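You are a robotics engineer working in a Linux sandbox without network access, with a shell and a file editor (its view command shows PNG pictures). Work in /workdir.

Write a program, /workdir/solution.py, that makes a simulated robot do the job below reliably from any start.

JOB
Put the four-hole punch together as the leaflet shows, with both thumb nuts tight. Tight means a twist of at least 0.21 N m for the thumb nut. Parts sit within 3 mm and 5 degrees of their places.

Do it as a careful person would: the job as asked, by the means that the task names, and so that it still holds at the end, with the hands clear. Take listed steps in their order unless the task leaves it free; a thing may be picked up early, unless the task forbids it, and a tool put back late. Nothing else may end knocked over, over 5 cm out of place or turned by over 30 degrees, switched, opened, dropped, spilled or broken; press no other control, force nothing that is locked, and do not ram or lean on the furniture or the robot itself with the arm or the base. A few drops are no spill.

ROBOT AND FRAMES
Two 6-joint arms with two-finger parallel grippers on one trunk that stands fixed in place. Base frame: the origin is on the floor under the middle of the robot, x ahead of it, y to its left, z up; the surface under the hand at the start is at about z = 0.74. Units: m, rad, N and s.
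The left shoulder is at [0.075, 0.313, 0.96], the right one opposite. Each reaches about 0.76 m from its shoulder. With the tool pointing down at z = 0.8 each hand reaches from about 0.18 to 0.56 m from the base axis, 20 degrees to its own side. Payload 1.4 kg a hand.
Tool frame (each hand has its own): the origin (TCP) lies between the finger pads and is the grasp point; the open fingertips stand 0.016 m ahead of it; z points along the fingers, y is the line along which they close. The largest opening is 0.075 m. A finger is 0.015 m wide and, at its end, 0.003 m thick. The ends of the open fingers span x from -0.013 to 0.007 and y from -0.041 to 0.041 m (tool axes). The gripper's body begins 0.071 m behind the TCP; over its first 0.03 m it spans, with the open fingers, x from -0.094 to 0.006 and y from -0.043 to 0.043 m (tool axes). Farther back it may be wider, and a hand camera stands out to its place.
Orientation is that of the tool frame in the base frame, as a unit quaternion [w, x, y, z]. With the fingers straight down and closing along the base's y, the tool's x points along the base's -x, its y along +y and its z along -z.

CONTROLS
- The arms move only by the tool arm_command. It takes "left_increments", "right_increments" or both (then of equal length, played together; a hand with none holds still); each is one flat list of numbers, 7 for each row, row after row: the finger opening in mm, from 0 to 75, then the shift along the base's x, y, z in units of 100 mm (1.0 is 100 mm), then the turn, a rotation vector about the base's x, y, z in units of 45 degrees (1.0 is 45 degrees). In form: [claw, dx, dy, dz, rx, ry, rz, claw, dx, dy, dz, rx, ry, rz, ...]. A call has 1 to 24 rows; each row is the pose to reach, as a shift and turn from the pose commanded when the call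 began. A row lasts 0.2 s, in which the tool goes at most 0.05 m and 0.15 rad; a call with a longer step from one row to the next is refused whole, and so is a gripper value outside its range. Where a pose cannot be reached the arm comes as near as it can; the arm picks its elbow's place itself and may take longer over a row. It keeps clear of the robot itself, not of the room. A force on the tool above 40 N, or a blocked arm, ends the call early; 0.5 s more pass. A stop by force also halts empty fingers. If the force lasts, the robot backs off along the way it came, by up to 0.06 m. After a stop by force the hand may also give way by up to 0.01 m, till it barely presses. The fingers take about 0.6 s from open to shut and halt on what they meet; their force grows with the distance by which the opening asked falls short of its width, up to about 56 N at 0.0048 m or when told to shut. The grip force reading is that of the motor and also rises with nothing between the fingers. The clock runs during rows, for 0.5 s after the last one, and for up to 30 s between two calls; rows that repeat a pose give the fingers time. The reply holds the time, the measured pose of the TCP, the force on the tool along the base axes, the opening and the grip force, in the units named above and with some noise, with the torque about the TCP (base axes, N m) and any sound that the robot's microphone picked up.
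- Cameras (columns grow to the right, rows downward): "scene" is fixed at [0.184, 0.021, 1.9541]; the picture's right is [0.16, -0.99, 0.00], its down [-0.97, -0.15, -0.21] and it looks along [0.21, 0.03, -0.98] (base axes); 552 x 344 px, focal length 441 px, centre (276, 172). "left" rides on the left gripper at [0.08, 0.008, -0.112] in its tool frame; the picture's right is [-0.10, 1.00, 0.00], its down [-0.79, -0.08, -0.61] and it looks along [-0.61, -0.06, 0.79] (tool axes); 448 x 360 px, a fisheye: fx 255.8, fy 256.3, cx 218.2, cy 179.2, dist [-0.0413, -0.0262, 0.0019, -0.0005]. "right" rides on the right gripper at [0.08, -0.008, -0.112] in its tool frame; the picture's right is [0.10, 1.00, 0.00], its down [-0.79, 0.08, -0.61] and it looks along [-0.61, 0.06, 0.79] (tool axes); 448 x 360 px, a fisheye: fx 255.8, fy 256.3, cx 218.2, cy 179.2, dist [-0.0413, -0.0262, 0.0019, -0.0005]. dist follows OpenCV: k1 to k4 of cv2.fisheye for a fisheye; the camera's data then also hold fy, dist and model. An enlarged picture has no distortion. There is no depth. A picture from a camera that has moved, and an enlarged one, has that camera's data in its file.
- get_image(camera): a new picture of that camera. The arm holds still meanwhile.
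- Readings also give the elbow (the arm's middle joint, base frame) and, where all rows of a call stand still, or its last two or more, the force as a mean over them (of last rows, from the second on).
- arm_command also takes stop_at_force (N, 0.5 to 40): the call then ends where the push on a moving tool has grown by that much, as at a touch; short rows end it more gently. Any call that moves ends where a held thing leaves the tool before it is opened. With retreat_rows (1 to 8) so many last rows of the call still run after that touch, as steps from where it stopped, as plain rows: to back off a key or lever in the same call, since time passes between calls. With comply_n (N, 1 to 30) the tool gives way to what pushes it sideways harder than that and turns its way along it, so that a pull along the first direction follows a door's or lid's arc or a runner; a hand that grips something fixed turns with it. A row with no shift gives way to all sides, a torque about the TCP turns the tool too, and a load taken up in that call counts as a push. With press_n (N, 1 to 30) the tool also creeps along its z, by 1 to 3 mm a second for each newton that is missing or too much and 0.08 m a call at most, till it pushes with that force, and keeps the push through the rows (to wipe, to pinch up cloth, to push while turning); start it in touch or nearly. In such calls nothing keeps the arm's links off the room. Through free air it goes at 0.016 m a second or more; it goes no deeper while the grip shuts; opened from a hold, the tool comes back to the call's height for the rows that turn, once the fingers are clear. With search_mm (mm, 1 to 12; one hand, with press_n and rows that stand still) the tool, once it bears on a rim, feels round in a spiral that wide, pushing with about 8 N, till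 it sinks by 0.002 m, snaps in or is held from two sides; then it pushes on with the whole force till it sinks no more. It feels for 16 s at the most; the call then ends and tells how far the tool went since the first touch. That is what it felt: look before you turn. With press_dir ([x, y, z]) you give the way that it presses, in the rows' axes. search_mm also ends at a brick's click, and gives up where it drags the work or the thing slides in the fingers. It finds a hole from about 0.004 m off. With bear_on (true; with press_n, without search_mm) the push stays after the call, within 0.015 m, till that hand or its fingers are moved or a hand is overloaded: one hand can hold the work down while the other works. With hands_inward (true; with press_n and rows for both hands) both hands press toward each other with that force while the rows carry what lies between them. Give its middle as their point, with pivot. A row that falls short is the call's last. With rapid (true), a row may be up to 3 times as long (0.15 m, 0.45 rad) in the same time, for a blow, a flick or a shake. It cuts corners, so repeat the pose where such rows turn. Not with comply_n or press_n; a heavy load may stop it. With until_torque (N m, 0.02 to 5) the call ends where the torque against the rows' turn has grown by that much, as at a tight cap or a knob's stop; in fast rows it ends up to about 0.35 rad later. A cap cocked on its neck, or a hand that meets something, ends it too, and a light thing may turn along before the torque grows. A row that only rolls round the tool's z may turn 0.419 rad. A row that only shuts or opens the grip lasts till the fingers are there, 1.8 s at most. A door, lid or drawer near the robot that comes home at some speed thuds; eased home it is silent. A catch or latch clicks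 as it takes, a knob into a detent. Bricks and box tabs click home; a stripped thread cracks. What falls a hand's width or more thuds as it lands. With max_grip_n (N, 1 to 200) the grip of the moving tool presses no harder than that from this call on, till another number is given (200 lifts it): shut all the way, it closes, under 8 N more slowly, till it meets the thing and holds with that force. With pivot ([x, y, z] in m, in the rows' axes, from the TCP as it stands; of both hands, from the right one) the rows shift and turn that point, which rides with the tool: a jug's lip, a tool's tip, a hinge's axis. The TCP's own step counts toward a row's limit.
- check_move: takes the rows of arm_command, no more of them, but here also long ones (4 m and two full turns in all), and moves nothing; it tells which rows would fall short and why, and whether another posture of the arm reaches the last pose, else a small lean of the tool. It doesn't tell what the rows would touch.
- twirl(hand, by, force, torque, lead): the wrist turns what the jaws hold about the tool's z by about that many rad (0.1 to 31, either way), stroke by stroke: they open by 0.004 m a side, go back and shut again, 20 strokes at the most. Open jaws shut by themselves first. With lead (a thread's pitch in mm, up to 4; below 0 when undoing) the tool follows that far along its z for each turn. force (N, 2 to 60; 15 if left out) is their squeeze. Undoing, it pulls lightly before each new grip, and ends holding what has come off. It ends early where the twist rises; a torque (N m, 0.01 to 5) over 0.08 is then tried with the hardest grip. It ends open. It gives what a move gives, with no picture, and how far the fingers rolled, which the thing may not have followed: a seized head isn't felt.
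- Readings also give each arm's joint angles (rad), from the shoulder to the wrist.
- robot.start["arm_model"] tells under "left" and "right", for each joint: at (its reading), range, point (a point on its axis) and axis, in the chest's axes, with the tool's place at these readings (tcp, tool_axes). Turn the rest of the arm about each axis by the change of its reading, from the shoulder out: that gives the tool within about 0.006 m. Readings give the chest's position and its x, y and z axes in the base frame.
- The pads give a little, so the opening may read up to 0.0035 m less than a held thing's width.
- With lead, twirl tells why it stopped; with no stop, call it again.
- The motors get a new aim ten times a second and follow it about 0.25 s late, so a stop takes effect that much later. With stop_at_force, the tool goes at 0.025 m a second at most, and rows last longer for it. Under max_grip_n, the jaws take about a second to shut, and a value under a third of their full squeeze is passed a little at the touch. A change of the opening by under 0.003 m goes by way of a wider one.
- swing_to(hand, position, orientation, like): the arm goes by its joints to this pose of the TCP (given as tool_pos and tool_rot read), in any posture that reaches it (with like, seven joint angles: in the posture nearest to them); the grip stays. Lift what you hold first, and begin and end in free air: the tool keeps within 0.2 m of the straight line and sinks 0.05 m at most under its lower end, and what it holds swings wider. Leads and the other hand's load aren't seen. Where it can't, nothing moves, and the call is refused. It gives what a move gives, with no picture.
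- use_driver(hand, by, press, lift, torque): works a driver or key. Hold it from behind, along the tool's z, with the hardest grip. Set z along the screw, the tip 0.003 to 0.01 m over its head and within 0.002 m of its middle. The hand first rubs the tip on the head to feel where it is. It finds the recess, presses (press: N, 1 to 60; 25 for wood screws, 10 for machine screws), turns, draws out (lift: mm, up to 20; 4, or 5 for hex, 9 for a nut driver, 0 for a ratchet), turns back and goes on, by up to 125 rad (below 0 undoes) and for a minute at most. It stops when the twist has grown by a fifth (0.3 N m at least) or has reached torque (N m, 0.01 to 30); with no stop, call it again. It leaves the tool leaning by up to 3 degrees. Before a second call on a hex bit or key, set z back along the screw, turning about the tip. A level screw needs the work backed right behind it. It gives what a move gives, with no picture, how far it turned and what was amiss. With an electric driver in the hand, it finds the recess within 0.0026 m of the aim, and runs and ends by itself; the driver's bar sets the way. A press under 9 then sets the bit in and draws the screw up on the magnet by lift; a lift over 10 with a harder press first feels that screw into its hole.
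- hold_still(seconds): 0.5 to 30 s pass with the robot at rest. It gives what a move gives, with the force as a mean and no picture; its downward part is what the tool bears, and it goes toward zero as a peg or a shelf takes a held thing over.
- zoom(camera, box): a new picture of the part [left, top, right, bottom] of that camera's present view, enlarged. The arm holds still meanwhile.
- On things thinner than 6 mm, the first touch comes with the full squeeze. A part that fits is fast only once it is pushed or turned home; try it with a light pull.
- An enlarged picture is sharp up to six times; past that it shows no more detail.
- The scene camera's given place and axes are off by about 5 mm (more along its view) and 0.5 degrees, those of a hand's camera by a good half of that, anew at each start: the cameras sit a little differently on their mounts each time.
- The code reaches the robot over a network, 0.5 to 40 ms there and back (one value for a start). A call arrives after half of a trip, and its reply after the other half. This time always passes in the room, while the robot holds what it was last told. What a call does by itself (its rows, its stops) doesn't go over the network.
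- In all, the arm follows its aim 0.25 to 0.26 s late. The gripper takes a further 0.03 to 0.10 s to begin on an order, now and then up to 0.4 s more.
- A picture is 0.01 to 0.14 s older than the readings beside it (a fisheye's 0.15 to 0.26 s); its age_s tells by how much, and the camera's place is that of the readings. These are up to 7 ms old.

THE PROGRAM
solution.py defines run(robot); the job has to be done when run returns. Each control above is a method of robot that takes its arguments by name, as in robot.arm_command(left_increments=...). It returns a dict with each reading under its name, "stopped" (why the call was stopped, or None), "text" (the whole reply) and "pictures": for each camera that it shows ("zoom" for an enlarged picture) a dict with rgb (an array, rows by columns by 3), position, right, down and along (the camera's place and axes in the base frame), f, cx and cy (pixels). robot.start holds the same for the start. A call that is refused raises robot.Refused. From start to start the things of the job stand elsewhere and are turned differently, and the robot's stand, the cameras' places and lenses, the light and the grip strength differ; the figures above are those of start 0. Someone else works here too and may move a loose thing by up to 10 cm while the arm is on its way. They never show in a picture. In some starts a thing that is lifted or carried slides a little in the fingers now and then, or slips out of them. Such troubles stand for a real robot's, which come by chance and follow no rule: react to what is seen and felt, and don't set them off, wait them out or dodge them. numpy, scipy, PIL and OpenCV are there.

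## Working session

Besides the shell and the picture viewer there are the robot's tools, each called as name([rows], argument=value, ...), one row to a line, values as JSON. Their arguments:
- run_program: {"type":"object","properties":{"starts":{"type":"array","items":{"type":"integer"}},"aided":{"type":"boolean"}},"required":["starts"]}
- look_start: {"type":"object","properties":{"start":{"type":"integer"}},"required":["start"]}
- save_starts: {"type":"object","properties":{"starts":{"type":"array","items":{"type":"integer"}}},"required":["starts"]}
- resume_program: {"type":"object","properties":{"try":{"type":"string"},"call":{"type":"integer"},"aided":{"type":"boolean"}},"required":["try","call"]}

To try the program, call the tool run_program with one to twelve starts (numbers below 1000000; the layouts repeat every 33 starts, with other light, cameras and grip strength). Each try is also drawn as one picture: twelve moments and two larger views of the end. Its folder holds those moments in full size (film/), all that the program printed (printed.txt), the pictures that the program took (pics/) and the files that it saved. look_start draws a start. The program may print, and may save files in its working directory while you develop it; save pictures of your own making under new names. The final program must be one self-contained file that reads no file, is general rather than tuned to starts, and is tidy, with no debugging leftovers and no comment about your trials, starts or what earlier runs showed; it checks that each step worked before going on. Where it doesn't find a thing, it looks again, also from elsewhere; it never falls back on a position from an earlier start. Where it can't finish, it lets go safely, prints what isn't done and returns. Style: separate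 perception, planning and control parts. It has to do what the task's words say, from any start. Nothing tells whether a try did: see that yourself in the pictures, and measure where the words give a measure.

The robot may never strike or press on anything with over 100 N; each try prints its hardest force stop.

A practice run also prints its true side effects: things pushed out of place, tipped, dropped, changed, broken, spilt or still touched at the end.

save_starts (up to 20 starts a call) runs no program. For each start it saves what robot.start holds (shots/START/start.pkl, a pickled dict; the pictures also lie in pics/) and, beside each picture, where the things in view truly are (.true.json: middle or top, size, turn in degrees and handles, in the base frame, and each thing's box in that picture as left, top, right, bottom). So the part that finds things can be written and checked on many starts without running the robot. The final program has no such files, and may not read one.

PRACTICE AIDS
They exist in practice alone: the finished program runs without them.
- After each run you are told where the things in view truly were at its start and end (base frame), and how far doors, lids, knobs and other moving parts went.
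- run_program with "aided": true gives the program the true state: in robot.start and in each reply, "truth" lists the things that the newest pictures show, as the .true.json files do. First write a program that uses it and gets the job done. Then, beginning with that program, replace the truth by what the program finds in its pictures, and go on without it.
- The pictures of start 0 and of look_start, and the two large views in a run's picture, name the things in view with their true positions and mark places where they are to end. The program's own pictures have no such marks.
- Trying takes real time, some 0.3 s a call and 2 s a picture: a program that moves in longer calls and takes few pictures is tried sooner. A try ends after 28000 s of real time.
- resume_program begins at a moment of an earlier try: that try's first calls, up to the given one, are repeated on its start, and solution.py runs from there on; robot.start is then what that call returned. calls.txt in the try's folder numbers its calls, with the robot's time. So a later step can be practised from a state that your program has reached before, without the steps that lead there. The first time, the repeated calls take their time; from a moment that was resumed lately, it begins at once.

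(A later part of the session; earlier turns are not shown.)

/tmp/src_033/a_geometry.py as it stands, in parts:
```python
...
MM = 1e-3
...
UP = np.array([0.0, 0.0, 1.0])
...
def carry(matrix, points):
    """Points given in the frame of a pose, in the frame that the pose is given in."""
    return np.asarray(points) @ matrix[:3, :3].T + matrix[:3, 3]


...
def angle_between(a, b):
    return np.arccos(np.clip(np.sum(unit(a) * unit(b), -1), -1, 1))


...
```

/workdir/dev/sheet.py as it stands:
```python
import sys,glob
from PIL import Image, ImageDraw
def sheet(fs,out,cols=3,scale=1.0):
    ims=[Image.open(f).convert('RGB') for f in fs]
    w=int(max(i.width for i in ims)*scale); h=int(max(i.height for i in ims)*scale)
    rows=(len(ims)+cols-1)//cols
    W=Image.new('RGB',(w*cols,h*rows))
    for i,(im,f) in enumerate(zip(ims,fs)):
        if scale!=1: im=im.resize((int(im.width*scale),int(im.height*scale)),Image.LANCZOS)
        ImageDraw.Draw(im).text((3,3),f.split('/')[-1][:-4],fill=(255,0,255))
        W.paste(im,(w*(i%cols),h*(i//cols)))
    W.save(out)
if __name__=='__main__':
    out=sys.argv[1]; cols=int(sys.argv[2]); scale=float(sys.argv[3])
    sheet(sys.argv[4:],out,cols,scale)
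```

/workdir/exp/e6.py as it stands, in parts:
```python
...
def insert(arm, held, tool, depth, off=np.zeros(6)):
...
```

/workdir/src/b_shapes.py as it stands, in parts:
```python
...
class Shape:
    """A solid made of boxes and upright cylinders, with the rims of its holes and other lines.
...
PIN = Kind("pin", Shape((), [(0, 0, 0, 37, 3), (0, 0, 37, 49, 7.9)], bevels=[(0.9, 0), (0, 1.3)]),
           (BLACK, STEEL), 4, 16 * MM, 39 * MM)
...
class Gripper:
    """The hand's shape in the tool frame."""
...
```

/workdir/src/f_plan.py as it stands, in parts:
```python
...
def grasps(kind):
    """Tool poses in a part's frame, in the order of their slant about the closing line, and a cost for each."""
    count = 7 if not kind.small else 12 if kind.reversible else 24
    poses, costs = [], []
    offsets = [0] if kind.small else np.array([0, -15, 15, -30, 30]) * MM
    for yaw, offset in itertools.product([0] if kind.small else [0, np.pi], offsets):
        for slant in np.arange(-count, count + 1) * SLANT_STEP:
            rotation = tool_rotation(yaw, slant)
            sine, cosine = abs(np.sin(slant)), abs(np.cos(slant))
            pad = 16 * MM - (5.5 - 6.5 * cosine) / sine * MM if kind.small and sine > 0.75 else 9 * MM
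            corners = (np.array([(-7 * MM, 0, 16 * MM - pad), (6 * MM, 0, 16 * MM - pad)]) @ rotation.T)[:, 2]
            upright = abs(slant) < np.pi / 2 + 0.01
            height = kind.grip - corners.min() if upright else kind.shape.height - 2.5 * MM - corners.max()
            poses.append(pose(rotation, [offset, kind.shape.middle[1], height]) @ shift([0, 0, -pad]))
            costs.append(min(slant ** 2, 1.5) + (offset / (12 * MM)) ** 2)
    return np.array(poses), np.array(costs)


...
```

```bash
cd /workdir && cat src/b_shapes.py
```

```text
from a_geometry import *  #DBG


class Shape:
    """A solid made of boxes and upright cylinders, with the rims of its holes and other lines.

    Boxes are (x0, x1, y0, y1, z0, z1), cylinders (x, y, z0, z1, radius), rims (x, y, z, radius),
    lines pairs of points and bevels (lower, upper) for each cylinder, all in millimetres.
    """

    def __init__(self, boxes=(), cylinders=(), rims=(), lines=(), bevels=0):
        self.boxes = np.reshape(boxes, (-1, 3, 2)) * MM
        self.cylinders = np.reshape(cylinders, (-1, 5)) * MM
        self.bevels = np.broadcast_to(bevels, (len(self.cylinders), 2)) * MM
        self.rims = np.reshape(rims, (-1, 4)) * MM
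        self.lines = np.reshape(lines, (-1, 2, 3)) * MM

    @classmethod
    def joined(cls, shapes, offsets):
        """One solid made of several, each shifted by its offset."""
        parts = [(shape.boxes + offset[:, None], shape.cylinders + np.r_[offset, offset[2], 0],
                  shape.rims + np.r_[offset, 0], shape.lines + offset, shape.bevels)
                 for shape, offset in zip(shapes, np.array(offsets, float))]
        return cls(*(np.concatenate(part) / MM for part in zip(*parts)))

    @staticmethod
    def _line(start, end):
        count = int(3 * np.sqrt(np.linalg.norm(end - start) / MM)) + 1
        points = start + np.outer((np.arange(count) + 0.5) / count, np.subtract(end, start))
        return points, np.tile(np.subtract(end, start) / count, (count, 1))

    @staticmethod
    def _circle(x, y, z, radius):
        count = int(np.clip(radius / MM * 5, 20, 48))
        angle = np.arange(count) * 2 * np.pi / count
        spoke = radius * np.c_[np.cos(angle), np.sin(angle), 0 * angle]
        return [x, y, z] + spoke, np.cross(UP, spoke) * 2 * np.pi / count

    @cached_property
    def _fixed_edges(self):
        edges = [self._circle(*rim) for rim in self.rims] + [self._line(*line) for line in self.lines]
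        for (x, y, bottom, top, radius), (lower, upper) in zip(self.cylinders, self.bevels):
            circles = {(bottom, radius - lower), (bottom + lower, radius), (top - upper, radius), (top, radius - upper)}
            edges += [self._circle(x, y, *circle) for circle in circles]
        for box in self.boxes:
            for a, b in itertools.combinations(grid(*box), 2):
                if np.count_nonzero(a != b) == 1:
                    edges.append(self._line(a, b))
        return edges

    def edges(self, eye):
        """Points on the edges seen from the eye, and the step along the edge at each."""
        edges = list(self._fixed_edges)
        for (x, y, bottom, top, radius), (lower, upper) in zip(self.cylinders, self.bevels):
            bearing = np.arctan2(eye[1] - y, eye[0] - x)
            spread = np.arccos(min(1, radius / np.hypot(eye[0] - x, eye[1] - y)))
            for angle in (bearing - spread, bearing + spread):
                side = np.array([x + radius * np.cos(angle), y + radius * np.sin(angle), 0])
                edges.append(self._line(side + (bottom + lower) * UP, side + (top - upper) * UP))
        points, steps = (np.vstack(part) for part in zip(*edges))
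        seen = ~self.hides(points, eye)
        return points[seen], steps[seen]

    def hides(self, points, eye, margin=-0.15 * MM):
        """Which points lie behind the solid, grown by the margin, as seen from the eye."""
        ray = eye - points
        ray = np.where(np.abs(ray) < 1e-9, 1e-9, ray)
        hidden = np.zeros(len(points), bool)
        for box in self.boxes:
            a, b = (box[:, 0] - margin - points) / ray, (box[:, 1] + margin - points) / ray
            enter, leave = np.minimum(a, b).max(1), np.maximum(a, b).min(1)
            hidden |= (leave > np.maximum(enter, 0)) & (enter < 1)
        square = ray[:, 0] ** 2 + ray[:, 1] ** 2
        for x, y, bottom, top, radius in self.cylinders:
            dx, dy = points[:, 0] - x, points[:, 1] - y
            middle = -(dx * ray[:, 0] + dy * ray[:, 1]) / square
            reach = middle ** 2 - (dx ** 2 + dy ** 2 - (radius + margin) ** 2) / square
            half = np.sqrt(np.maximum(reach, 0))
            a, b = (bottom - margin - points[:, 2]) / ray[:, 2], (top + margin - points[:, 2]) / ray[:, 2]
            enter = np.maximum(middle - half, np.minimum(a, b))
            leave = np.minimum(middle + half, np.maximum(a, b))
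            hidden |= (reach > 0) & (leave > np.maximum(enter, 0)) & (enter < 1)
        return hidden

    @cached_property
    def pieces(self):
        """The corner points of each convex piece; tall boxes come in slices."""
        pieces = []
        for x, y, (bottom, top) in self.boxes:
            levels = np.linspace(bottom, top, 2 + int((top - bottom) / (25 * MM)))
            pieces += [grid(x, y, pair) for pair in zip(levels, levels[1:])]
        return pieces + [np.vstack([self._circle(x, y, z, radius)[0] for z in (bottom, top)])
                         for x, y, bottom, top, radius in self.cylinders]

    @cached_property
    def corners(self):
        return np.vstack(self.pieces)

    @cached_property
    def skin(self):
        """Points all over the surface, a good centimetre apart."""
        points = []
        for box in self.boxes:
            block = grid(*[np.linspace(low, high, 2 + int((high - low) / (13 * MM))) for low, high in box])
            points.append(block[np.isclose(block[..., None], box).any((1, 2))])
        for x, y, bottom, top, radius in self.cylinders:
            points += [self._circle(x, y, z, radius)[0][::3]
                       for z in np.linspace(bottom, top, 2 + int((top - bottom) / (13 * MM)))]
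        return np.vstack(points)

    @cached_property
    def bounds(self):
        return grid(*zip(self.corners.min(0), self.corners.max(0)))

    @cached_property
    def middle(self):
        return self.bounds.mean(0)

    @cached_property
    def height(self):
        return self.corners[:, 2].max()


class Coil:
    """The outline of a spring's wire: a right-handed helix whose end turns lie close."""

    RADIUS, WIRE = 6.65 * MM, 0.68 * MM
    TURNS, LEVELS = (0, 1, 6, 7), (0.7 * MM, 2.45 * MM, 23.55 * MM, 25.3 * MM)

    def __init__(self):
        turns = np.linspace(0, self.TURNS[-1], 32 * self.TURNS[-1] + 1)
        self.line = self.RADIUS * about(2, 2 * np.pi * turns)[..., 0]
        self.line[:, 2] = np.interp(turns, self.TURNS, self.LEVELS)

    def edges(self, eye):
        """Points on both sides of the wire as seen from the eye, and the step along the wire at each."""
        middles = self.line[::2]
        steps, rays = np.gradient(middles, axis=0), unit(eye - middles)
        sides = self.WIRE * unit(np.cross(steps, rays))
        points, steps, rays = np.vstack([middles + sides, middles - sides]), np.tile(steps, (2, 1)), np.tile(rays, (2, 1))
        ahead = rays @ self.line.T - np.sum(rays * points, 1, keepdims=True)
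        aside = np.square(self.line - points[:, None]).sum(2) - ahead ** 2
        seen = ~((ahead > 2 * self.WIRE) & (aside < (1.25 * self.WIRE) ** 2)).any(1)
        return points[seen], steps[seen]


# What a pixel can show.
HIDDEN, BARE, BLUE, YELLOW, RED, WOOD, STEEL, BLACK = range(8)


@dataclass(frozen=True, eq=False)
class Kind:
    """A sort of thing: its shape, the materials it may show, and how it is held.

    The fingers close on the width, with their tips at the grip height above its lower face.
    """

    name: str
    shape: Shape
    materials: tuple
    count: int = 1
    width: float = 0.0
    grip: float = 0.0
    reversible: bool = False
    weight: float = 0.0

    @property
    def small(self):
        return not len(self.shape.boxes)


# The frame of a bar lies under the middle of its row of holes, with x along the row.
HOLES = (-120, -40, 40, 120)
STUDS = (-158, 158)
BASE = Kind("base", Shape([(-180, 180, -58, 32, 0, 18)], [(x, 0, 18, 66, 3.95) for x in STUDS],
                          [(x, 0, 18, 5.3) for x in HOLES]), (BLUE,), 1, 90 * MM)
BED = Kind("paper bed", Shape([(-172, 172, -36, 22, 0, 10), (-140, 140, 14.3, 22, 10, 18.5)], (),
                              [(x, 0, 10, 9.85) for x in HOLES] + [(x, 0, 10, 4.8) for x in STUDS]),
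           (YELLOW, WOOD), 1, 58 * MM, 2.5 * MM, weight=2.0)
GUIDE = Kind("guide bar", Shape([(-172, 172, -13, 13, 0, 16)], (),
                                [(x, 0, 16, 9) for x in HOLES] + [(x, 0, 13, 3.3) for x in HOLES]
                                + [(x, 0, 16, 4.8) for x in STUDS]),
             (STEEL, BLACK, BLUE), 1, 26 * MM, 3 * MM, True, weight=3.0)
HANDLE = Kind("handle bar", Shape([(-138, 138, -15.5, 15.5, 0, 20)]), (RED, WOOD), 1, 31 * MM, 3 * MM, True,
              weight=1.5)

# The frame of a small part lies in the middle of its lower face, with z along its axis.
DIE = Kind("die", Shape((), [(0, 0, 0, 7, 5), (0, 0, 7, 17, 9.1)], [(0, 0, 0, 3.15), (0, 0, 17, 3.15)],
                        bevels=[(0.8, 0), (0.6, 0.6)]), (STEEL, BLACK), 4, 18 * MM, 10 * MM)
COLLAR = Kind("collar", Shape((), [(0, 0, 0, 12, 11)], [(0, 0, 0, 5.1), (0, 0, 12, 5.1)], bevels=0.4),
              (BLACK, STEEL), 2, 22 * MM, 3 * MM, True)
NUT = Kind("thumb nut", Shape((), [(0, 0, 0, 4, 8), (0, 0, 4, 13, 14)], [(0, 0, 0, 4.2), (0, 0, 13, 4.2)],
                              bevels=[(0, 0), (0, 0.6)]), (YELLOW, WOOD, BLACK), 2, 28 * MM, 4 * MM)
SPRING = Kind("spring", Shape((), [(0, 0, 0, 26, 7.4)], bevels=0.4), (YELLOW, WOOD, BLACK), 4, 15 * MM, 11 * MM, True)
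PIN = Kind("pin", Shape((), [(0, 0, 0, 37, 3), (0, 0, 37, 49, 7.9)], bevels=[(0.9, 0), (0, 1.3)]),
           (BLACK, STEEL), 4, 16 * MM, 39 * MM)
BARS = (BASE, BED, GUIDE, HANDLE)
SMALL_PARTS = (DIE, COLLAR, NUT, SPRING, PIN)

# What else stands on the table.
SLOTS = (-50, 0, 50, 100)
PLATE = (-125, 125, -45, 45, 0, 5)
DIE_RACK = Kind("die rack", Shape([PLATE, (-75, 125, -41, -6.5, 5, 13)], [(x, 25, 5, 22, 3.5) for x in SLOTS],
                                  [(x, -24, 13, 5.3) for x in SLOTS]), (WOOD,))
PIN_RACK = Kind("pin rack", Shape([PLATE, (-75, 125, -17, 17, 5, 27)], (), [(x, 0, 27, 3.4) for x in SLOTS]),
                (WOOD,))
LEAFLET = Kind("leaflet", Shape([(0, 3, -210, 210, 0, 297)], lines=(
    [((0, -200, z), (0, 200, z)) for z in (94, 186)] + [((0, y, 94), (0, y, 280)) for y in (-100.5, 0, 100.5)]
    + [((0, -194, z), (0, -60, z)) for z in (28, 62)] + [((0, y, 28), (0, y, 62)) for y in (-194, -60)])),
    (BLUE, YELLOW, RED, WOOD, STEEL, BLACK))
LEAFLET_LEAN = pose(about(1, 0.51))
TRUNK = Kind("robot", Shape([(-200, 167, -437, 437, 56, 122)], [(60, y, 122, 280, 55) for y in (-300, 300)]),
             (BLUE, STEEL, BLACK))


@dataclass(eq=False)
class Thing:
    """Something at a place; once it is seated it belongs to the punch."""

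    kind: Kind
    place: np.ndarray
    seated: bool = False

    @property
    def shape(self):
        return self.kind.shape

    @property
    def middle(self):
        return carry(self.place, self.shape.middle)

    @property
    def bulk(self):
        """The middle of a bar, or of the thick piece of a small part."""
        return carry(self.place, self.shape.cylinders[-1, 2:4].mean() * UP) if self.kind.small else self.middle

    @property
    def bounds(self):
        return carry(self.place, self.shape.bounds)

    @property
    def corners(self):
        return carry(self.place, self.shape.corners)

    @property
    def pieces(self):
        return [carry(self.place, piece) for piece in self.shape.pieces]

    @property
    def tilt(self):
        return angle_between(self.place[:3, 2], UP)

    def hides(self, points, eye, margin=0.8 * MM):
        back = inverse(self.place)
        return self.shape.hides(carry(back, points), carry(back, eye), margin)

    def contains(self, points, margin):
        return self.hides(points, points + 1e-6, margin)

    def fills(self, point):
        """Whether a point lies inside one of the thing's boxes."""
        local, boxes = carry(inverse(self.place), point), self.shape.boxes
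        return ((boxes[..., 0] < local) & (local < boxes[..., 1])).all(1).any()

    def floors_under(self, point, sunk):
        """The heights of the flat tops that lie under or over a point, and of floors sunk into the holes there."""
        local, boxes, rims = carry(inverse(self.place), point), self.shape.boxes, self.shape.rims
        inside = ((boxes[:, :2, 0] < local[:2]) & (local[:2] < boxes[:, :2, 1])).all(1)
        tops = list(boxes[inside, 2, 1])
        if tops and sunk and (np.linalg.norm(rims[:, :2] - local[:2], axis=1) < 9 * MM).any():
            tops.append(max(tops) - sunk)
        return [carry(self.place, [*local[:2], top])[2] for top in tops]


def as_one(things):
    """Things that are all turned alike, as one thing in the frame of the first."""
    first = things[0]
    offsets = [carry(inverse(first.place), thing.place[:3, 3]) for thing in things]
    return Thing(replace(first.kind, shape=Shape.joined([thing.shape for thing in things], offsets)), first.place)


class Gripper:
    """The hand's shape in the tool frame."""

    # Sections of a finger from its tip back: z, x of the far edge, x of the near edge, thickness.
    SECTIONS = np.array([(16, -7, 6, 2.8), (0, -19, 6.5, 5.5), (-10, -28, 7, 7.5), (-25, -45, 7, 14),
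                         (-40, -70, 7, 21), (-50, -96, 7, 25), (-62, -96, 7, 26)]) * MM
    BODY = Shape([(-96, 7, -46, 46, -84, -60), (-92, -60, -16, 16, -115, -85), (-15, 85, -5, 5, -128, -117)],
                 [(-44, 0, -190, -85, 31)])
    CAMERA = Shape([(-14, 14, -14, 14, -24, 0)])

    @classmethod
    def finger_pieces(cls, opening):
        pieces = []
        for side in (-1, 1):
            rings = [grid([far, near], side * (opening / 2 + np.array([0, thickness])), [z])
                     for z, far, near, thickness in cls.SECTIONS]
            pieces += [np.vstack(pair) for pair in zip(rings, rings[1:])]
        return pieces

    @classmethod
    def finger_skin(cls, opening):
        points = []
        for z in np.array([16, 13, 10, 6, 2, -3, -9, -16, -24, -32, -41, -50]) * MM:
            far, near, thickness = (np.interp(-z, -cls.SECTIONS[:, 0], cls.SECTIONS[:, i]) for i in (1, 2, 3))
            across = np.linspace(far, near, 4 + int((near - far) / (16 * MM)))
            points.append(grid(across, np.outer([-1, 1], [opening / 2, opening / 2 + thickness]).ravel(), [z]))
        return np.vstack(points)

    @classmethod
    def body_skin(cls, mount):
        return np.vstack([cls.BODY.skin, carry(mount, cls.CAMERA.skin)])

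    @staticmethod
    def finger_outline(opening):
        """The edges of both fingers that stand out in the hand's camera."""
        corners = np.array([(-45, 0, -35), (-6.5, 0, 16), (5.5, 0, 16), (5.5, 2.5, 16), (6, 7, -10), (6.5, 15, -29)])
        chains = [(corners + [0, opening / MM / 2, 0]) * [1, side, 1] for side in (-1, 1)]
        return Shape(lines=[line for chain in chains for line in zip(chain, chain[1:])])
```

View /tmp/w/s.png

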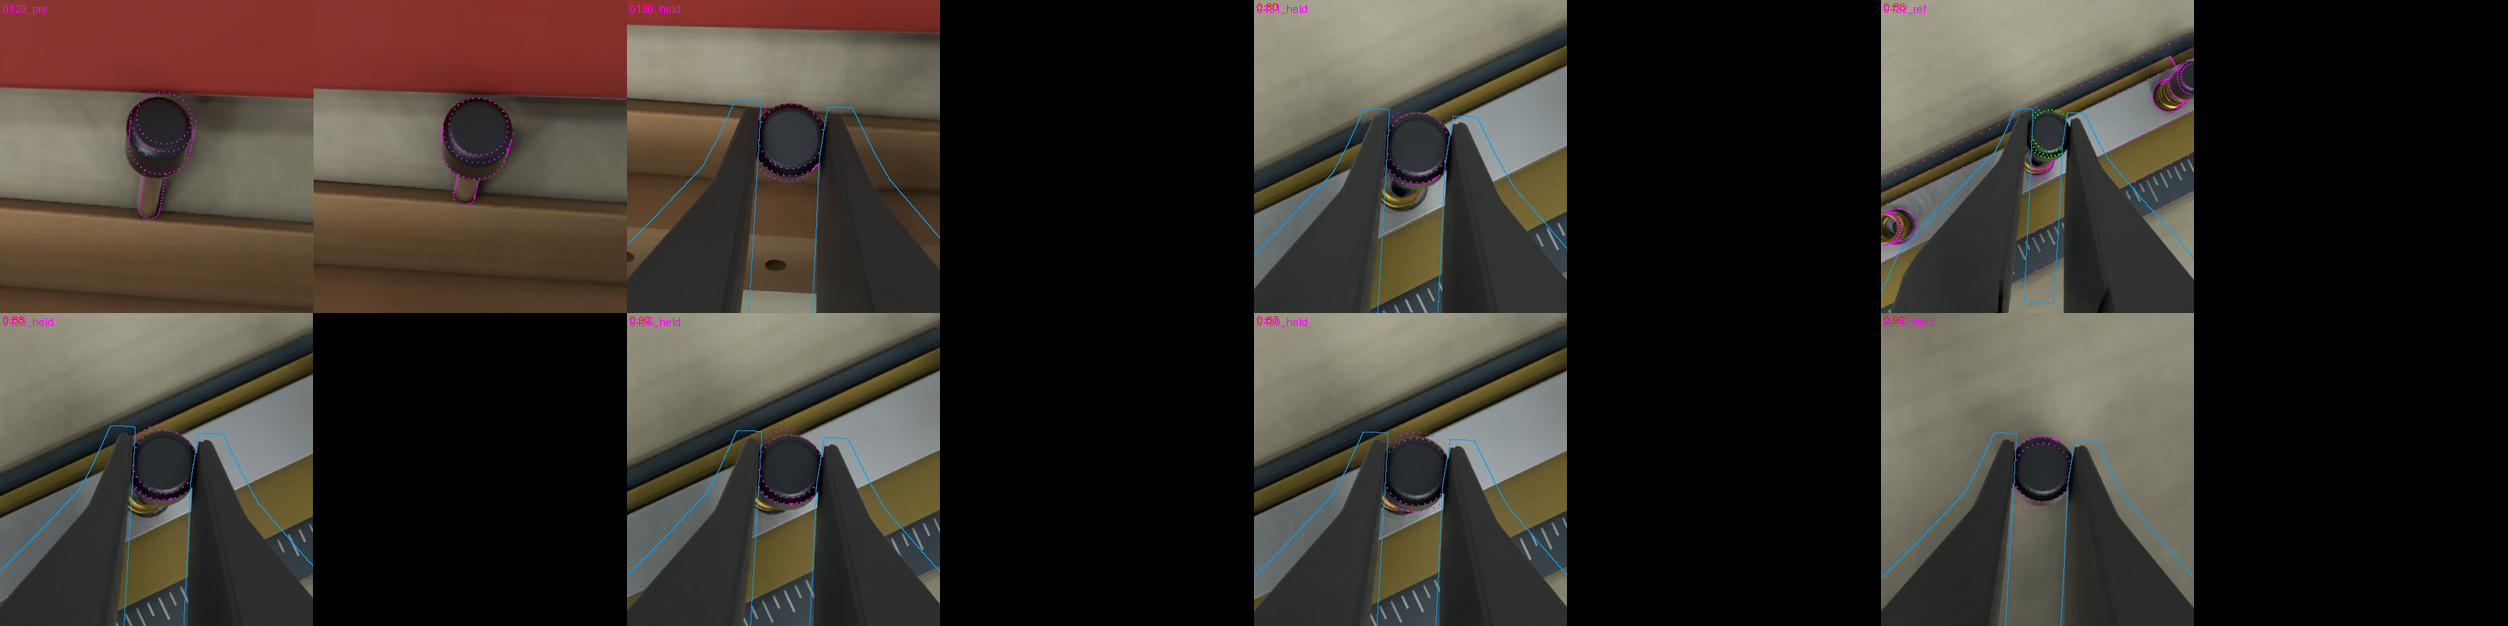

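```bash
cd /workdir && sed -n 215,485p src/e_scene.py
```

```text
    depths = Relief(others).depths(places, thing.shape.skin)[1]
    best = (depths + 10 * MM * np.abs(leans[:, 0])).argmin()
    return raised(places[best], depths[best])


def find_bar(shots, kind, known, table, heights=np.arange(4) * 20 * MM, hints=()):
    """Find one bar, which may lie on other things or near one of some hinted poses; None if it isn't seen."""
    spread, fits = [0.1, 0.05, 0.05, 0.01, 0.01, 0.005], []
    for place in hints:
        views = best_views(shots, carry(place, kind.shape.middle), 0.22, 6)
        fits.append(locate(views, kind.shape, place, spread, 10 * MM, known, level=False))
    for bar in spot_large(shots, kind, known, heights=heights, table=table, count=4):
        views = best_views(shots, bar.middle, 0.22, 6)
        flat = locate(views, bar.shape, bar.place, LEVEL, 12 * MM, known, 0.04)
        if np.mean([other.contains(carry(flat.place, bar.shape.skin), 0) for other in known], 1).max() < 0.1:
            fits.append(replace(flat, share=flat.share + 0.05))
        for reach in (12 * MM, 5 * MM) if len(heights) > 1 else ():
            fits.append(locate(views, bar.shape, resting(bar, known), spread, reach, known, 3 * reach, reach > 5 * MM))
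            bar.place = fits[-1].place
        if any(fit.share > 0.6 for fit in fits):
            break
    fit = max(fits, key=lambda fit: fit.share, default=None)
    if fit: log('bar fits', ['%.2f' % f.share for f in fits], fit.place[:3, 3] * 1e3); show('bar', best_views(shots, fit.place[:3, 3], 0.22, 3), [Thing(kind, fit.place)])  #DBG
    if fit is None or fit.share < 0.35:
        return None
    bar = Thing(kind, fit.place)
    return bar if kind.reversible else right_way_round(shots, bar, [kind], known)


def find_punch(shots, parts, others, table):
    """The pose of the base, first of the parts, with the rest of them on it; None if it isn't seen."""
    punch = as_one(parts)
    materials = [part.kind.materials[0] for part in parts[1:] if not part.kind.small]
    seen = next(spot_large(shots, BASE, others, materials, table=table), None)
    views = best_views(shots, (seen or parts[0]).middle, 0.25, 6)
    places = [punch.place] + ([] if seen is None else [seen.place, end_for_end(seen)])
    fits = [locate(views, punch.shape, place, LEVEL, 15 * MM, others, 0.04) for place in places]
    fit = max(fits, key=lambda fit: fit.share)
    log('punch fits', ['%.2f' % f.share for f in fits], twist_between(punch.place, fit.place) * 1e3)  #DBG
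    return fit.place if fit.share > 0.3 else None


def find_racks(shots, known):
    racks = []
    while len(racks) < 2 and (rack := next(spot_large(shots, DIE_RACK, known + racks), None)):
        views = best_views(shots, rack.middle, 0.15, 6)
        rack.place = refine(views, Shape([PLATE]), rack.place, LEVEL, 6 * MM, known).place
        racks.append(right_way_round(shots, rack, (DIE_RACK, PIN_RACK), known))
    return racks


def find_leaflet(shots, known):
    """Find the leaflet by the red bars in its lowest row of pictures, then by its lines."""
    chart = Chart(6 * MM)
    share = np.ascontiguousarray(chart.shares(sheets_of(shots, known), 47 * MM, 0.5)[..., RED])
    score, place = chart.match(share, np.array([[16, 38], [-177, 85]]) * MM, np.radians(np.arange(-30, 31, 3)))
    views = best_views(shots, carry(place, [0.04, 0, 0.07]), 0.35, 5, known)
    fit = locate(views, LEAFLET.shape, place @ LEAFLET_LEAN, LEVEL, 70 * MM, known, 0.15)
    log('leaflet %.2f %.2f' % (score, fit.share), place[:2, 3] * 1e3, fit.place[:2, 3] * 1e3, '%.0f' % np.degrees(yaw_of(fit.place)))  #DBG
    return Thing(LEAFLET, fit.place) if fit.share > 0.35 else None


def bare_table(shots):
    """A mask, on the finest chart, of where the table top is."""
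    chart = Chart(8 * MM)
    bare = np.uint8(chart.shares(sheets_of(shots), 0, 0.5)[..., BARE] > 0.6)
    _, labels, sizes, _ = cv2.connectedComponentsWithStats(cv2.morphologyEx(bare, cv2.MORPH_OPEN, chart.disc(16 * MM)))
    top = np.zeros(Chart(2 * MM).shape, np.uint8)
    paint_hull(top, 4 * np.argwhere(labels == 1 + sizes[1:, cv2.CC_STAT_AREA].argmax())[:, ::-1], 1)
    return top > 0


def best_views(shots, point, radius, count, others=()):
    """The views that show a point in the most detail, cropped to a radius around it."""
    around = point + grid(*[[-8 * MM, 8 * MM]] * 2, [0])
    ranked = []
    for view in views_of(shots):
        if view.local(point)[2] > 0.05 and view.shows(view.project(around)).all():
            hidden = np.zeros(len(around), bool)
            for other in others:
                if np.linalg.norm(other.middle - point) < 0.25:
                    hidden |= other.hides(around, view.eye)
            size = np.linalg.norm(point - view.eye) / view.focal
            ranked.append((size * (1 + 2 * hidden.mean()), len(ranked), view))
    return [view.crop([point], radius) for _, _, view in sorted(ranked)[:count]]


# -- small parts ----------------------------------------------------------------

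# How much each material at a pixel speaks for a piece of a small part; bright steel mirrors what is near.
LOOKS_MIRROR = np.array([0, 0, 0, -0.1, -0.1, -0.05, 0.6, 0])
LOOKS_STEEL = np.array([0, -0.1, 0, -0.5, -0.5, -0.3, 1, 0.1])
LOOKS_BLACK = np.array([0, -0.8, 0.4, -1, -1, -1, 0.4, 1])
LOOKS_BRASS = np.array([0, -1, -1, 1, -1, -0.3, -0.7, -0.3])
LOOKS_WIRE = np.array([0, -0.3, -0.5, 1, -0.5, 0, -0.3, 0])
LOOKS = {DIE: (LOOKS_MIRROR, LOOKS_STEEL), COLLAR: (LOOKS_BLACK,), NUT: (LOOKS_BRASS, LOOKS_BRASS),
         SPRING: (LOOKS_WIRE,), PIN: (LOOKS_MIRROR, LOOKS_BLACK)}
SUNK_IN_SEAT = {DIE: 7 * MM, SPRING: 3 * MM, PIN: 14 * MM}
CLEAR_EVIDENCE = {DIE: 220, COLLAR: 450, NUT: 700, SPRING: 250, PIN: 200}


def tipped_axes(kind):
    """Directions in which the axis of a small part can point when it leans or lies."""
    tilts = {PIN: (30, 45, 58, 70, 82, 110), DIE: (22, 90, 110), NUT: (20, 125)}.get(kind, (22, 90))
    axes = []
    for tilt in np.radians(tilts):
        count = round((36 if kind is PIN else 14) * np.sin(tilt))
        axes += [about(2, yaw) @ about(1, tilt) @ UP for yaw in np.arange(count) * 2 * np.pi / count]
    return axes


@dataclass
class Guess:
    """A small part that may rest on a floor, the evidence for it, and by how many pixels each view disagrees."""

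    thing: Thing
    floor: float
    evidence: float
    colour: float
    edges: float
    nudges: list

    @property
    def plausible(self):
        evidence, edges = (58, 0.14) if self.thing.kind is SPRING else (85, 0.3)
        return self.evidence > evidence and self.edges > edges and self.colour > 0.19

    @property
    def clear(self):
        return self.evidence > CLEAR_EVIDENCE[self.thing.kind] and self.edges > 0.5


class Inspection:
    """Weighs what a few views show at one spot against the known kinds of small part."""

    STEP = 1.2 * MM
    OFFSETS = grid(*[np.arange(-8, 9)] * 2)

    def __init__(self, views, others, floors=()):
        self.views, self.floors = views, list(floors)
        self.others = [other for other in others if any(view.takes_in(other) for view in views)]
        self.materials = [view.unexplained(self.others) for view in views]

    def maps(self, view, materials, thing):
        """For each offset across a view: the area of fitting colour and the length of fitting edge.

        Beside each stands the most that it could be; all are in millimetres.
        """
        size = view.pixel_size(thing.middle)
        step, pieces = self.STEP / size, thing.pieces
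        corner = view.project(thing.middle) - 32 * step
        canvas = np.zeros((65, 65), np.uint8)
        for index in np.argsort([-np.linalg.norm(piece.mean(0) - view.eye) for piece in pieces]):
            paint_hull(canvas, (view.project(pieces[index]) - corner) / step, int(index) + 1)
        rows, columns = np.nonzero(cv2.erode(canvas, np.ones((2, 2), np.uint8)))
        looks = np.array(LOOKS[thing.kind])[canvas[rows, columns] - 1] * (self.STEP / MM) ** 2
        moves = self.OFFSETS[:, None] * step
        pixels = np.float32(corner + (np.c_[columns, rows] - 0.5) * step) + np.float32(moves)
        seen = cv2.remap(materials, pixels, None, cv2.INTER_NEAREST, borderValue=HIDDEN)
        trace = Trace.of(view, thing.shape, thing.place, self.others).thinned(120)
        edges = trace.support(trace.pixels + moves, self.STEP) if len(trace.points) else 0 * moves[:, 0, 0]
        return np.stack(np.broadcast_arrays(looks[np.arange(len(rows)), seen].sum(1), looks.max(1).sum(),
                                            edges * size / MM, trace.lengths.sum() * size / MM), -1)

    def weigh(self, thing, floor, shifts):
        """The best of some shifts for a thing; each view may be off by a little."""
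        weight = 1.0 if thing.kind is SPRING else 4.0
        lowest = thing.corners[:, 2].min() + shifts[:, 2] - floor
        total = -1500 * np.maximum(lowest, 0) - 50000 * np.maximum(-lowest - 1.5 * MM, 0)
        choices = []
        for view, materials in zip(self.views, self.materials):
            maps = self.maps(view, materials, thing)
            step = self.STEP / view.pixel_size(thing.middle)
            moves = (view.project(thing.middle + shifts) - view.project(thing.middle)) / step
            nudges = self.OFFSETS - moves[:, None]
            scores = maps @ [1, 0, weight, -0.33 * weight] - 12 * np.square(nudges).sum(2)
            total += scores.max(1) / len(self.views)
            choices.append((maps[scores.argmax(1)], nudges[np.arange(len(shifts)), scores.argmax(1)] * step))
        best = total.argmax()
        colour, area, edges, length = sum(maps[best] for maps, _ in choices) + 1e-9
        return Guess(Thing(thing.kind, shift(shifts[best]) @ thing.place), floor, total[best], colour / area,
                     edges / length, [nudges[best] for _, nudges in choices])

    def polish(self, guess, tilt):
        """Fit a guess to the edges; the tilt is how freely its axis may turn."""
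        thing = guess.thing
        views = [view.nudged(nudge) for view, nudge in zip(self.views, guess.nudges)]
        fit = refine(views, thing.shape, thing.place, [tilt] * 3 + [0.002, 0.002, 0.001], 1.5 * MM, self.others)
        return self.weigh(Thing(thing.kind, fit.place), guess.floor, np.zeros((1, 3)))

    def with_axis(self, kind, axis, point):
        """The best guess for a part that rests with its bulk near a point; None if that is too high or low."""
        bottom, top = kind.shape.cylinders[-1, 2:4]
        place = pose(rotation_onto(UP, axis), point) @ shift([0, 0, -(bottom + top) / 2])
        floors = [floor for other in self.others for floor in other.floors_under(point, SUNK_IN_SEAT.get(kind))]
        steps, guesses = np.arange(-3, 4) * 2 * MM, []
        for floor in [TABLE] + [floor for floor in floors + self.floors if floor > TABLE + 8 * MM]:
            clear = carry(place, kind.shape.corners)[:, 2].min() - floor
            if (abs(axis[2]) > 0.99 and floor == TABLE) or -10 * MM < clear < 15 * MM:
                guesses.append(self.weigh(Thing(kind, raised(place, -clear)), floor,
                                          grid(steps, steps, np.arange(3) * 2.5 * MM)))
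        guesses = [guess for guess in guesses if not any(other.fills(guess.thing.bulk) for other in self.others)]
        return max(guesses, key=lambda guess: guess.evidence, default=None)

    def propped(self, thing):
        """Whether a part that leans has something to lean on."""
        if abs(thing.place[2, 2]) < 0.35:
            return True
        return any(other.contains(thing.corners, 4 * MM).any() for other in self.others)

    def ranked(self, point, kinds):
        """Guesses at a small part near a point, the likeliest first."""
        standing = [self.with_axis(kind, axis, point) for kind in kinds
                    for axis in ([UP] if kind.reversible else [UP, -UP])]
        guesses = [self.polish(guess, 0.01) for guess in standing if guess]
        best = max(guesses, key=lambda guess: guess.evidence, default=None)
        if best and best.edges > 0.15 and best.evidence > -20 and not best.clear:
            tipped = [self.with_axis(kind, axis, point) for kind in kinds for axis in tipped_axes(kind)]
            for guess in sorted(filter(None, tipped), key=lambda guess: -guess.evidence)[:4]:
                guess = self.polish(self.polish(guess, 0.15), 0.15)
                guess.evidence -= 15 if self.propped(guess.thing) else 150
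                guesses.append(guess)
        return sorted(guesses, key=lambda guess: -guess.evidence)


def blobs(shots, known):
    """Points where the pictures agree on a small patch that nothing known accounts for.

    Each comes with its clearness and the kinds of part that have its colour, the clearest first.
    """
    chart, sheets, found = Chart(3 * MM), sheets_of(shots, known), []
    heights = np.array([6, 12, 17, 23, 31, 43, 50, 61]) * MM
    palettes = ((STEEL, (DIE, COLLAR)), (BLACK, (COLLAR, PIN, DIE)), (YELLOW, (NUT, SPRING)))
    core, ring = chart.disc(6.5 * MM), chart.disc(27 * MM) - np.pad(chart.disc(18 * MM), 3)
    kernel = np.float32(np.pad(core, 7) / core.sum() - 1.6 * ring / ring.sum())
    layers = [chart.shares(sheets, height, 1.0) for height in heights]
    for material, kinds in palettes:
        stack = np.array([cv2.filter2D(layer[..., material], -1, kernel) for layer in layers])
        response = stack.max(0)
        for index in np.flatnonzero((response > 0.2) & (response == cv2.dilate(response, chart.disc(12 * MM)))):
            height = heights[stack.reshape(len(heights), -1)[:, index].argmax()]
            found.append((response.flat[index], np.r_[chart.point(index), TABLE + height], kinds))
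    return sorted(found, key=lambda blob: -blob[0])


def find_small_parts(shots, known, wanted, chances):
    """The small parts that the shots show besides the known things; wanted counts them by kind.

    The chances, on the finest chart, tell how likely a part is at each place.
    """
    found, open_kinds, misses = [], dict(wanted), 0
    solid = [thing for thing in known if thing.kind not in (DIE_RACK, PIN_RACK)]
    for clearness, point, kinds in blobs(shots, known):
        kinds, parts = [kind for kind in kinds if open_kinds.get(kind)], [thing for _, thing in found]
        column, row = Chart(2 * MM).pixels(point).astype(int)
        chance = chances[row, column]
        if not (kinds and chance) or any(part.contains(point[None], 5 * MM)[0] for part in parts) or any(
                thing.contains(point[None], 0)[0] for thing in solid):
            continue
        views = best_views(shots, point, 55 * MM, 4, known + parts)
        guesses = Inspection(views, known + parts).ranked(point, kinds) if len(views) > 1 else []
        guess = guesses[0] if guesses and guesses[0].plausible else None
        if len(views) > 1: log('blob %.2f' % clearness, (point - TABLE * UP) * 1e3, len(views), 'OK' if guess else '--', ' | '.join('%s t%.0f %.0f c%.2f e%.2f' % (g.thing.kind.name, np.degrees(g.thing.tilt), g.evidence, g.colour, g.edges) for g in guesses[:3]))  #DBG
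        if guess:
            found.append((guess.evidence * clearness * chance, guess.thing))
            open_kinds[guess.thing.kind] -= guess.evidence * chance > 0.6 * CLEAR_EVIDENCE[guess.thing.kind]
        misses += guess is None
        if misses > 40:
            break
    found.sort(key=lambda pair: -pair[0])
    return [thing for kind, count in wanted.items() for thing in [part for _, part in found if part.kind is kind][:count]]
```

```bash
cd /workdir/runs/034_start0/dbg && ls 01[56]*_pre.jpg; python3 /workdir/dev/sheet.py /tmp/w/s.png 2 0.7 $(ls 01[56]*_pre.jpg | head -4); grep -hE " close | identify| coil " /workdir/runs/034_start[05]/log.txt | cut -c12-70 | paste - - - | column -t -s$'\t' | head -30
```

```text
0153_pre.jpg
0155_pre.jpg
0157_pre.jpg
0160_pre.jpg
0167_pre.jpgbash: column: command not found
```

View /tmp/w/s.png

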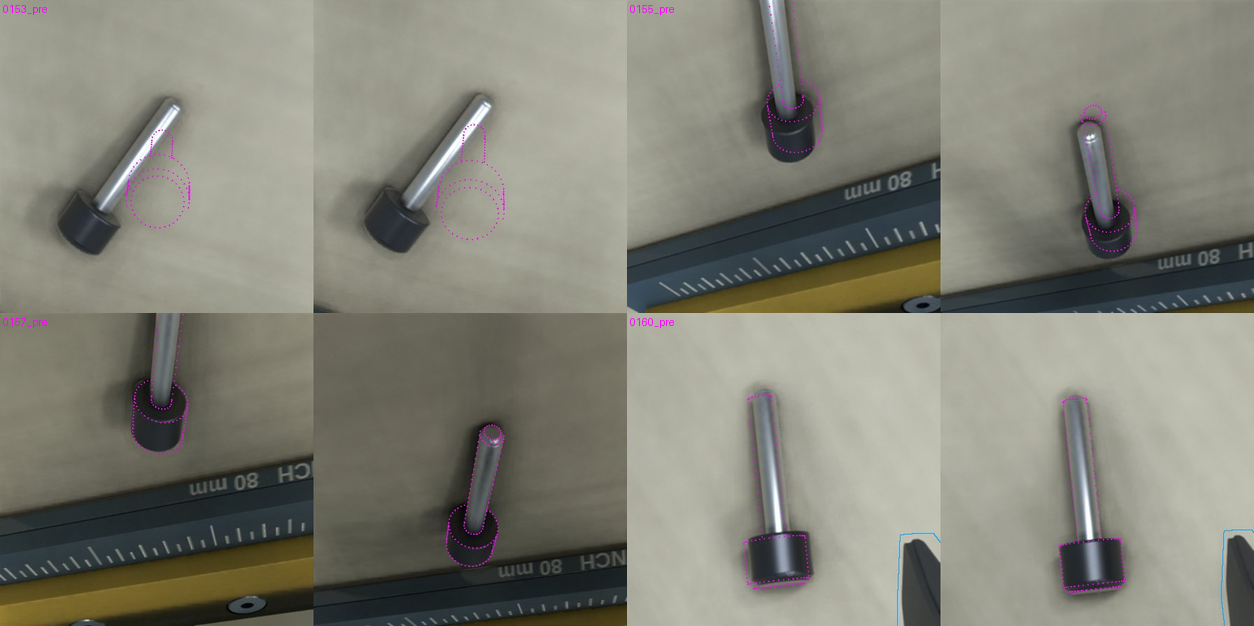

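```bash
cd /workdir; grep -hE " close | identify| coil " /workdir/runs/034_start[05]/log.txt | cut -c12-45 | paste - - - - ; grep -n "def materials_of" -A32 src/c_vision.py | head -60; grep -n "def unexplained" -A22 src/c_vision.py
```

```text
 112  close 356 c0.64 e0.58 [0. 0.	 138  close 372 c0.68 e0.59 [ 0.  	 161  close 409 c0.67 e0.65 [0. 0.	 189  close 320 c0.54 e0.56 [ 0.  
 252  close 696 c0.94 e0.66 [0.  0	 277  close 678 c0.89 e0.68 [ 0.  	 338  close 951 c0.89 e0.71 [0. 0.	 434  close 946 c0.89 e0.75 [ 0.  
 519  coil t1 0.86 [-0.4 -0.3  0.2	 546  coil t0 0.88 [-0.1 -0.2  0. 	 583  coil t0 0.83 [-0.4  0.3  0.2	 620  coil t0 0.84 [-0.3 -0.5  0.1
 656  close 374 c0.58 e0.63 [0.  0	 685  close 359 c0.47 e0.72 [-6.4 	 808  close -163 c-0.29 e0.22 [-6.	 808  identify t180 -150 c-0.28 e0
 866  close 224 c0.00 e0.70 [0.  0	 923  close 311 c0.33 e0.68 [0. 0.	 941  close 362 c0.69 e0.73 [ 0.  	 968  close 500 c0.68 e0.66 [ 0.  
 986  close 489 c0.66 e0.74 [0. 0.	1011  close 454 c0.50 e0.73 [ 0.  	1027  close 495 c0.78 e0.72 [ 0.  	 112  close 421 c0.79 e0.60 [0. 0.
 136  close 430 c0.77 e0.63 [0.  0	 163  close 261 c0.42 e0.52 [-6.  	 188  close 282 c0.42 e0.55 [ 0.  	 259  close 717 c0.96 e0.67 [ 0.  
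 281  close 710 c0.89 e0.67 [ 0.  	 336  close 937 c0.88 e0.70 [0.  0	 418  close 891 c0.87 e0.66 [ 0.  	 435  close 918 c0.91 e0.70 [-13.3
 517  coil t1 0.89 [ 0.6 -1.4  0.1	 543  coil t1 0.85 [-0.1  0.3  0.1	 566  coil t0 0.75 [ 0.9  0.7 -0.1	 566  coil t0 0.75 [1.1 0.9 0.1]
 566  coil t0 0.89 [-1.2  2.4  0.2	 592  coil t1 0.91 [-1.3 -0.3  0.1	 617  close 390 c0.62 e0.72 [-6.3 	 648  close 415 c0.64 e0.64 [0. 0.
 677  close 357 c0.46 e0.62 [0. 0.	 702  close 396 c0.57 e0.62 [5.9 0		
120:    def unexplained(self, things):
121-        """The materials, with those that known things account for hidden; the guide bar's top covers the bed."""
122-        materials = self.materials.copy()
123-        tops = [thing.bounds[1::2] for thing in things if thing.kind is GUIDE and thing.seated]
124-        for thing in things:
125-            if thing.kind.materials == (WOOD,) or not self.takes_in(thing):
126-                continue
127-            margin = min(2.5 * MM / self.pixel_size(thing.middle), 10) + 1
128-            covered = self.silhouette(thing.pieces, margin)
129-            if thing.kind is BED and tops:
130-                covered &= ~ndimage.minimum_filter(self.silhouette(tops), 2 * int(margin) + 1)
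131-            own = np.isin(np.arange(8), thing.kind.materials + (BARE,))
132-            materials[covered] = np.where(own, HIDDEN, np.arange(8))[materials[covered]]
133-        return materials
134-
135-    @cached_property
136-    def smooth(self):
137-        return cv2.GaussianBlur(np.sqrt(self.rgb.astype(np.float32) / 255), (0, 0), 0.8)
138-
139-    @cached_property
140-    def _gradient(self):
141-        """The strength of the edge at each pixel, and twice its direction as a unit vector."""
142-        gx = cv2.Sobel(self.smooth, cv2.CV_32F, 1, 0, scale=1 / 8)
```

```bash
cd /workdir && cp -r src /tmp/src_034 && python3 - <<'E'
import sys; sys.path.insert(0,'/workdir/dev'); from ed import *
sub('e_scene.py',"        return self.evidence > evidence and self.edges > edges and self.colour > 0.19\n","        return self.clear or (self.evidence > evidence and self.edges > edges and self.colour > 0.19)\n")
sub('b_shapes.py',"    CAMERA = Shape([(-14, 14, -14, 14, -24, 0)])\n","    CAMERA = Shape([(-14, 14, -14, 14, -24, 0)])\n    EYE = np.array([80, 0, -112]) * MM\n")
sub('f_plan.py','''    """Tool poses in a part's frame, in the order of their slant about the closing line, and a cost for each."""
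''','''    """Tool poses in a part's frame, in the order of their slant about the closing line, and a cost for each.

    A pin whose head hides its shank from the hand's camera doesn't show how it leans.
    """
''')
sub('f_plan.py',"            costs.append(min(slant ** 2, 1.5) + (offset / (12 * MM)) ** 2)\n","""            end_on = kind is PIN and angle_between(carry(poses[-1], Gripper.EYE) - kind.grip * UP, UP) < 0.27
            costs.append(min(slant ** 2, 1.5) + (offset / (12 * MM)) ** 2 + 25 * end_on)
""")
E
python3 build.py && cd /workdir && python3 - <<'E'
import sys; sys.path.insert(0,'/workdir/dev'); import lib
from sol import *
P,c=grasps(PIN); print(np.c_[np.arange(-24,25)*7.5,c][c>5].T)
E
cat src/h_scene.py
```

```text
3190 lines
[[-45.  -37.5 -30.  -22.5]
 [ 25.6  25.4  25.3  25.2]]
from g_arm import *  #DBG


# =============================================================================
# The job: what lies where
# =============================================================================

class Unfinished(Exception):
    """The job can't be carried on."""


class Scene:
    """Keeps track of the things on the table by looking at them with the hands' cameras."""

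    # Bearing, radius, height, yaw and pitch of the poses from which an arm surveys its half of the table.
    VIEWPOINTS = ((0.9, 0.24, 0.9, -1.2, 0.2), (0.7, 0.24, 0.94, -0.6, 0.1), (0.5, 0.4, 0.94, -1.2, -0.1),
                  (0.5, 0.48, 0.9, -1.2, 0.3), (0.3, 0.52, 0.94, -0.6, 0.5), (0.3, 0.48, 0.94, 1.2, 0.5),
                  (0.3, 0.36, 0.94, 0.9, 0.1), (-0.2, 0.36, 0.9, 1.2, 0.2), (-0.2, 0.52, 0.94, 0.3, 0.5),
                  (-0.2, 0.44, 0.94, -1.2, 0.1), (-0.5, 0.48, 0.94, -0.9, 0.4), (-0.8, 0.32, 0.98, 0.9, -0.1))
    TILES = ((30, 30, 230, 230), (206, 30, 406, 230))
    MOST_SEARCHES = 3

    def __init__(self, arms):
        self.arms = arms
        self.things = [Thing(TRUNK, on_table(0, 0, 0))]
        self.bare = None
        self.vacated = []
        self.remarks = []
        self.rounds = dict.fromkeys(arms, 0)
        self.searches_in_vain = 0

    def all(self, *kinds):
        return [thing for thing in self.things if thing.kind in kinds]

    def besides(self, *things):
        return [thing for thing in self.things if thing not in things]

    @property
    def base(self):
        return self.all(BASE)[0]

    @property
    def punch(self):
        return [self.base] + [thing for thing in self.things if thing.seated]

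    def doubts(self, thing):
        """How often a part has been missed at a thing's place."""
        return sum(np.linalg.norm((point - thing.middle)[:2]) < 12 * MM for point in self.vacated)

    def chances(self):
        """How likely a part is at each place: on the table top and a little more, and less where one was missed."""
        chart = Chart(2 * MM)
        chances = np.float32(cv2.dilate(np.uint8(self.bare), chart.disc(10 * MM)))
        for point in self.vacated:
            chances *= 1 - 0.55 * cv2.circle(0 * chances, chart.pixels(point).astype(int).tolist(), 7, 1, -1)
        return chances * (chances > 0.05)

    def first_shots(self, arm):
        """Survey an arm's half of the table, and find its camera's mount and its wrist's offsets."""
        shots, mounted = [], False
        for viewpoint in self.VIEWPOINTS:
            arm.swing(arm.pose_at(*viewpoint))
            if not mounted:
                arm.set_grip(55 * MM)
                arm.pause()
                mounted = fit_mount(arm.look(arm.tool[:3, 3], 90 * MM))
                arm.set_grip(OPEN)
            arm.pause()
            shots.append(arm.shoot(self.TILES))
        arm.swing(arm.rest)
        arm.model.table = table_colour(views_of(shots))
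        align_wrist(arm.model, shots)
        return shots

    def survey(self):
        """Find everything, and the arms' errors with it."""
        for arm in self.arms:
            arm.swing(arm.rest)
        shots = [shot for arm in self.arms for shot in self.first_shots(arm)]
        models = [arm.model for arm in self.arms]
        self.things += find_coloured_bars(models, shots, self.things)
        if not self.all(BASE):
            raise Unfinished("the base isn't seen")
        self.bare = bare_table(shots)
        self.things += filter(None, [find_leaflet(shots, self.things)])
        self.things += filter(None, [find_bar(shots, GUIDE, self.things, self.bare, heights=[0])])
        calibrate(models, sight(shots, self.all(*BARS), 6 * MM))
        self.things += find_racks(shots, self.things)
        self.things += find_small_parts(shots, self.things, self.missing(), self.chances())
        for t in self.things: log('thing', t.kind.name, t.middle * 1e3, 'yaw %.0f tilt %.0f' % (np.degrees(yaw_of(t.place)), np.degrees(t.tilt)))  #DBG
        for a in self.arms: log('errors', a.model.errors * 1e3)  #DBG

    def clear_for(self, model):
        """Take the other arm out of the way of the one with this model, and return the latter."""
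        arm, other = self.arms if self.arms[0].model is model else self.arms[::-1]
        other.park(Relief(self.things))
        return arm

    def look_round(self, arm):
        """Survey an arm's half of the table again, each time from somewhat other poses."""
        shots, relief = [], Relief(self.things)
        self.rounds[arm] += 1
        change = np.outer([np.sin(2.2 * (self.rounds[arm] - 1)), 0], [0.12, 0, 0, 0.5, 0])
        self.clear_for(arm.model)
        arm.travel(arm.pose_at(*self.VIEWPOINTS[0]), relief, grip=OPEN)
        for viewpoint in self.VIEWPOINTS:
            tools = np.array([arm.pose_at(*varied) for varied in viewpoint + change])
            fine = (strain(arm.model, tools) < 4) & (relief.room(arm.model, tools, OPEN) >= 10 * MM)
            arm.swing(tools[0 if fine[0] else 1])
            arm.pause()
            shots.append(arm.shoot(self.TILES))
        return shots

    def missing(self):
        """How many of each kind of part are not accounted for."""
        counts = {kind: kind.count - len(self.all(kind)) for kind in BARS + SMALL_PARTS}
        return {kind: count for kind, count in counts.items() if count}

    def arms_nearest(self, thing):
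        return sorted(self.arms, key=lambda arm: -arm.outward * thing.middle[1])

    def search(self, kind, gone):
        """Forget the parts that have gone, and look for all that are missing until those of a kind turn up."""
        gone, shots = [thing for thing in gone if thing in self.things], []
        self.vacated += [thing.middle for thing in gone]
        kinds = {kind} | {thing.kind for thing in gone}
        if self.searches_in_vain >= self.MOST_SEARCHES:
            raise Unfinished(f"a {kind.name} isn't found")
        self.searches_in_vain += 1
        for arm in self.arms_nearest((gone or [self.base])[0]):
            shots += self.look_round(arm)
            self.things = self.besides(*gone)
            known = list(self.things)
            keep('search', shots, things=[(t.kind.name, t.place, t.seated) for t in self.things]); DBG['n'] += 1; before = list(self.things)  #DBG
            for bar in BARS:
                if bar in self.missing():
                    hints = [thing.place for thing in gone if thing.kind is bar]
                    self.things += filter(None, [find_bar(shots, bar, self.things, self.bare, hints=hints)])
            self.things += find_small_parts(shots, self.things, self.missing(), self.chances())
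            for t in self.besides(*before): log('found', t.kind.name, t.middle * 1e3, 'tilt %.0f' % np.degrees(t.tilt), truth_near(t))  #DBG
            if self.besides(*known):
                self.searches_in_vain = 0
            if not kinds & set(self.missing()):
                return

    def move_punch(self, place):
        motion = on_table(*place[:2, 3], yaw_of(place)) @ inverse(self.base.place)
        for thing in self.punch:
            thing.place = motion @ thing.place

    def find_punch(self):
        """Look where the punch stands now."""
        punch, shots = self.punch, []
        for arm in self.arms_nearest(self.base):
            shots += self.look_round(arm)
            keep('punch', shots, things=[(t.kind.name, t.place, t.seated) for t in self.things]); DBG['n'] += 1  #DBG
            place = find_punch(shots, punch, self.besides(*punch), self.bare)
            if place is not None:
                self.move_punch(place)
                return
```

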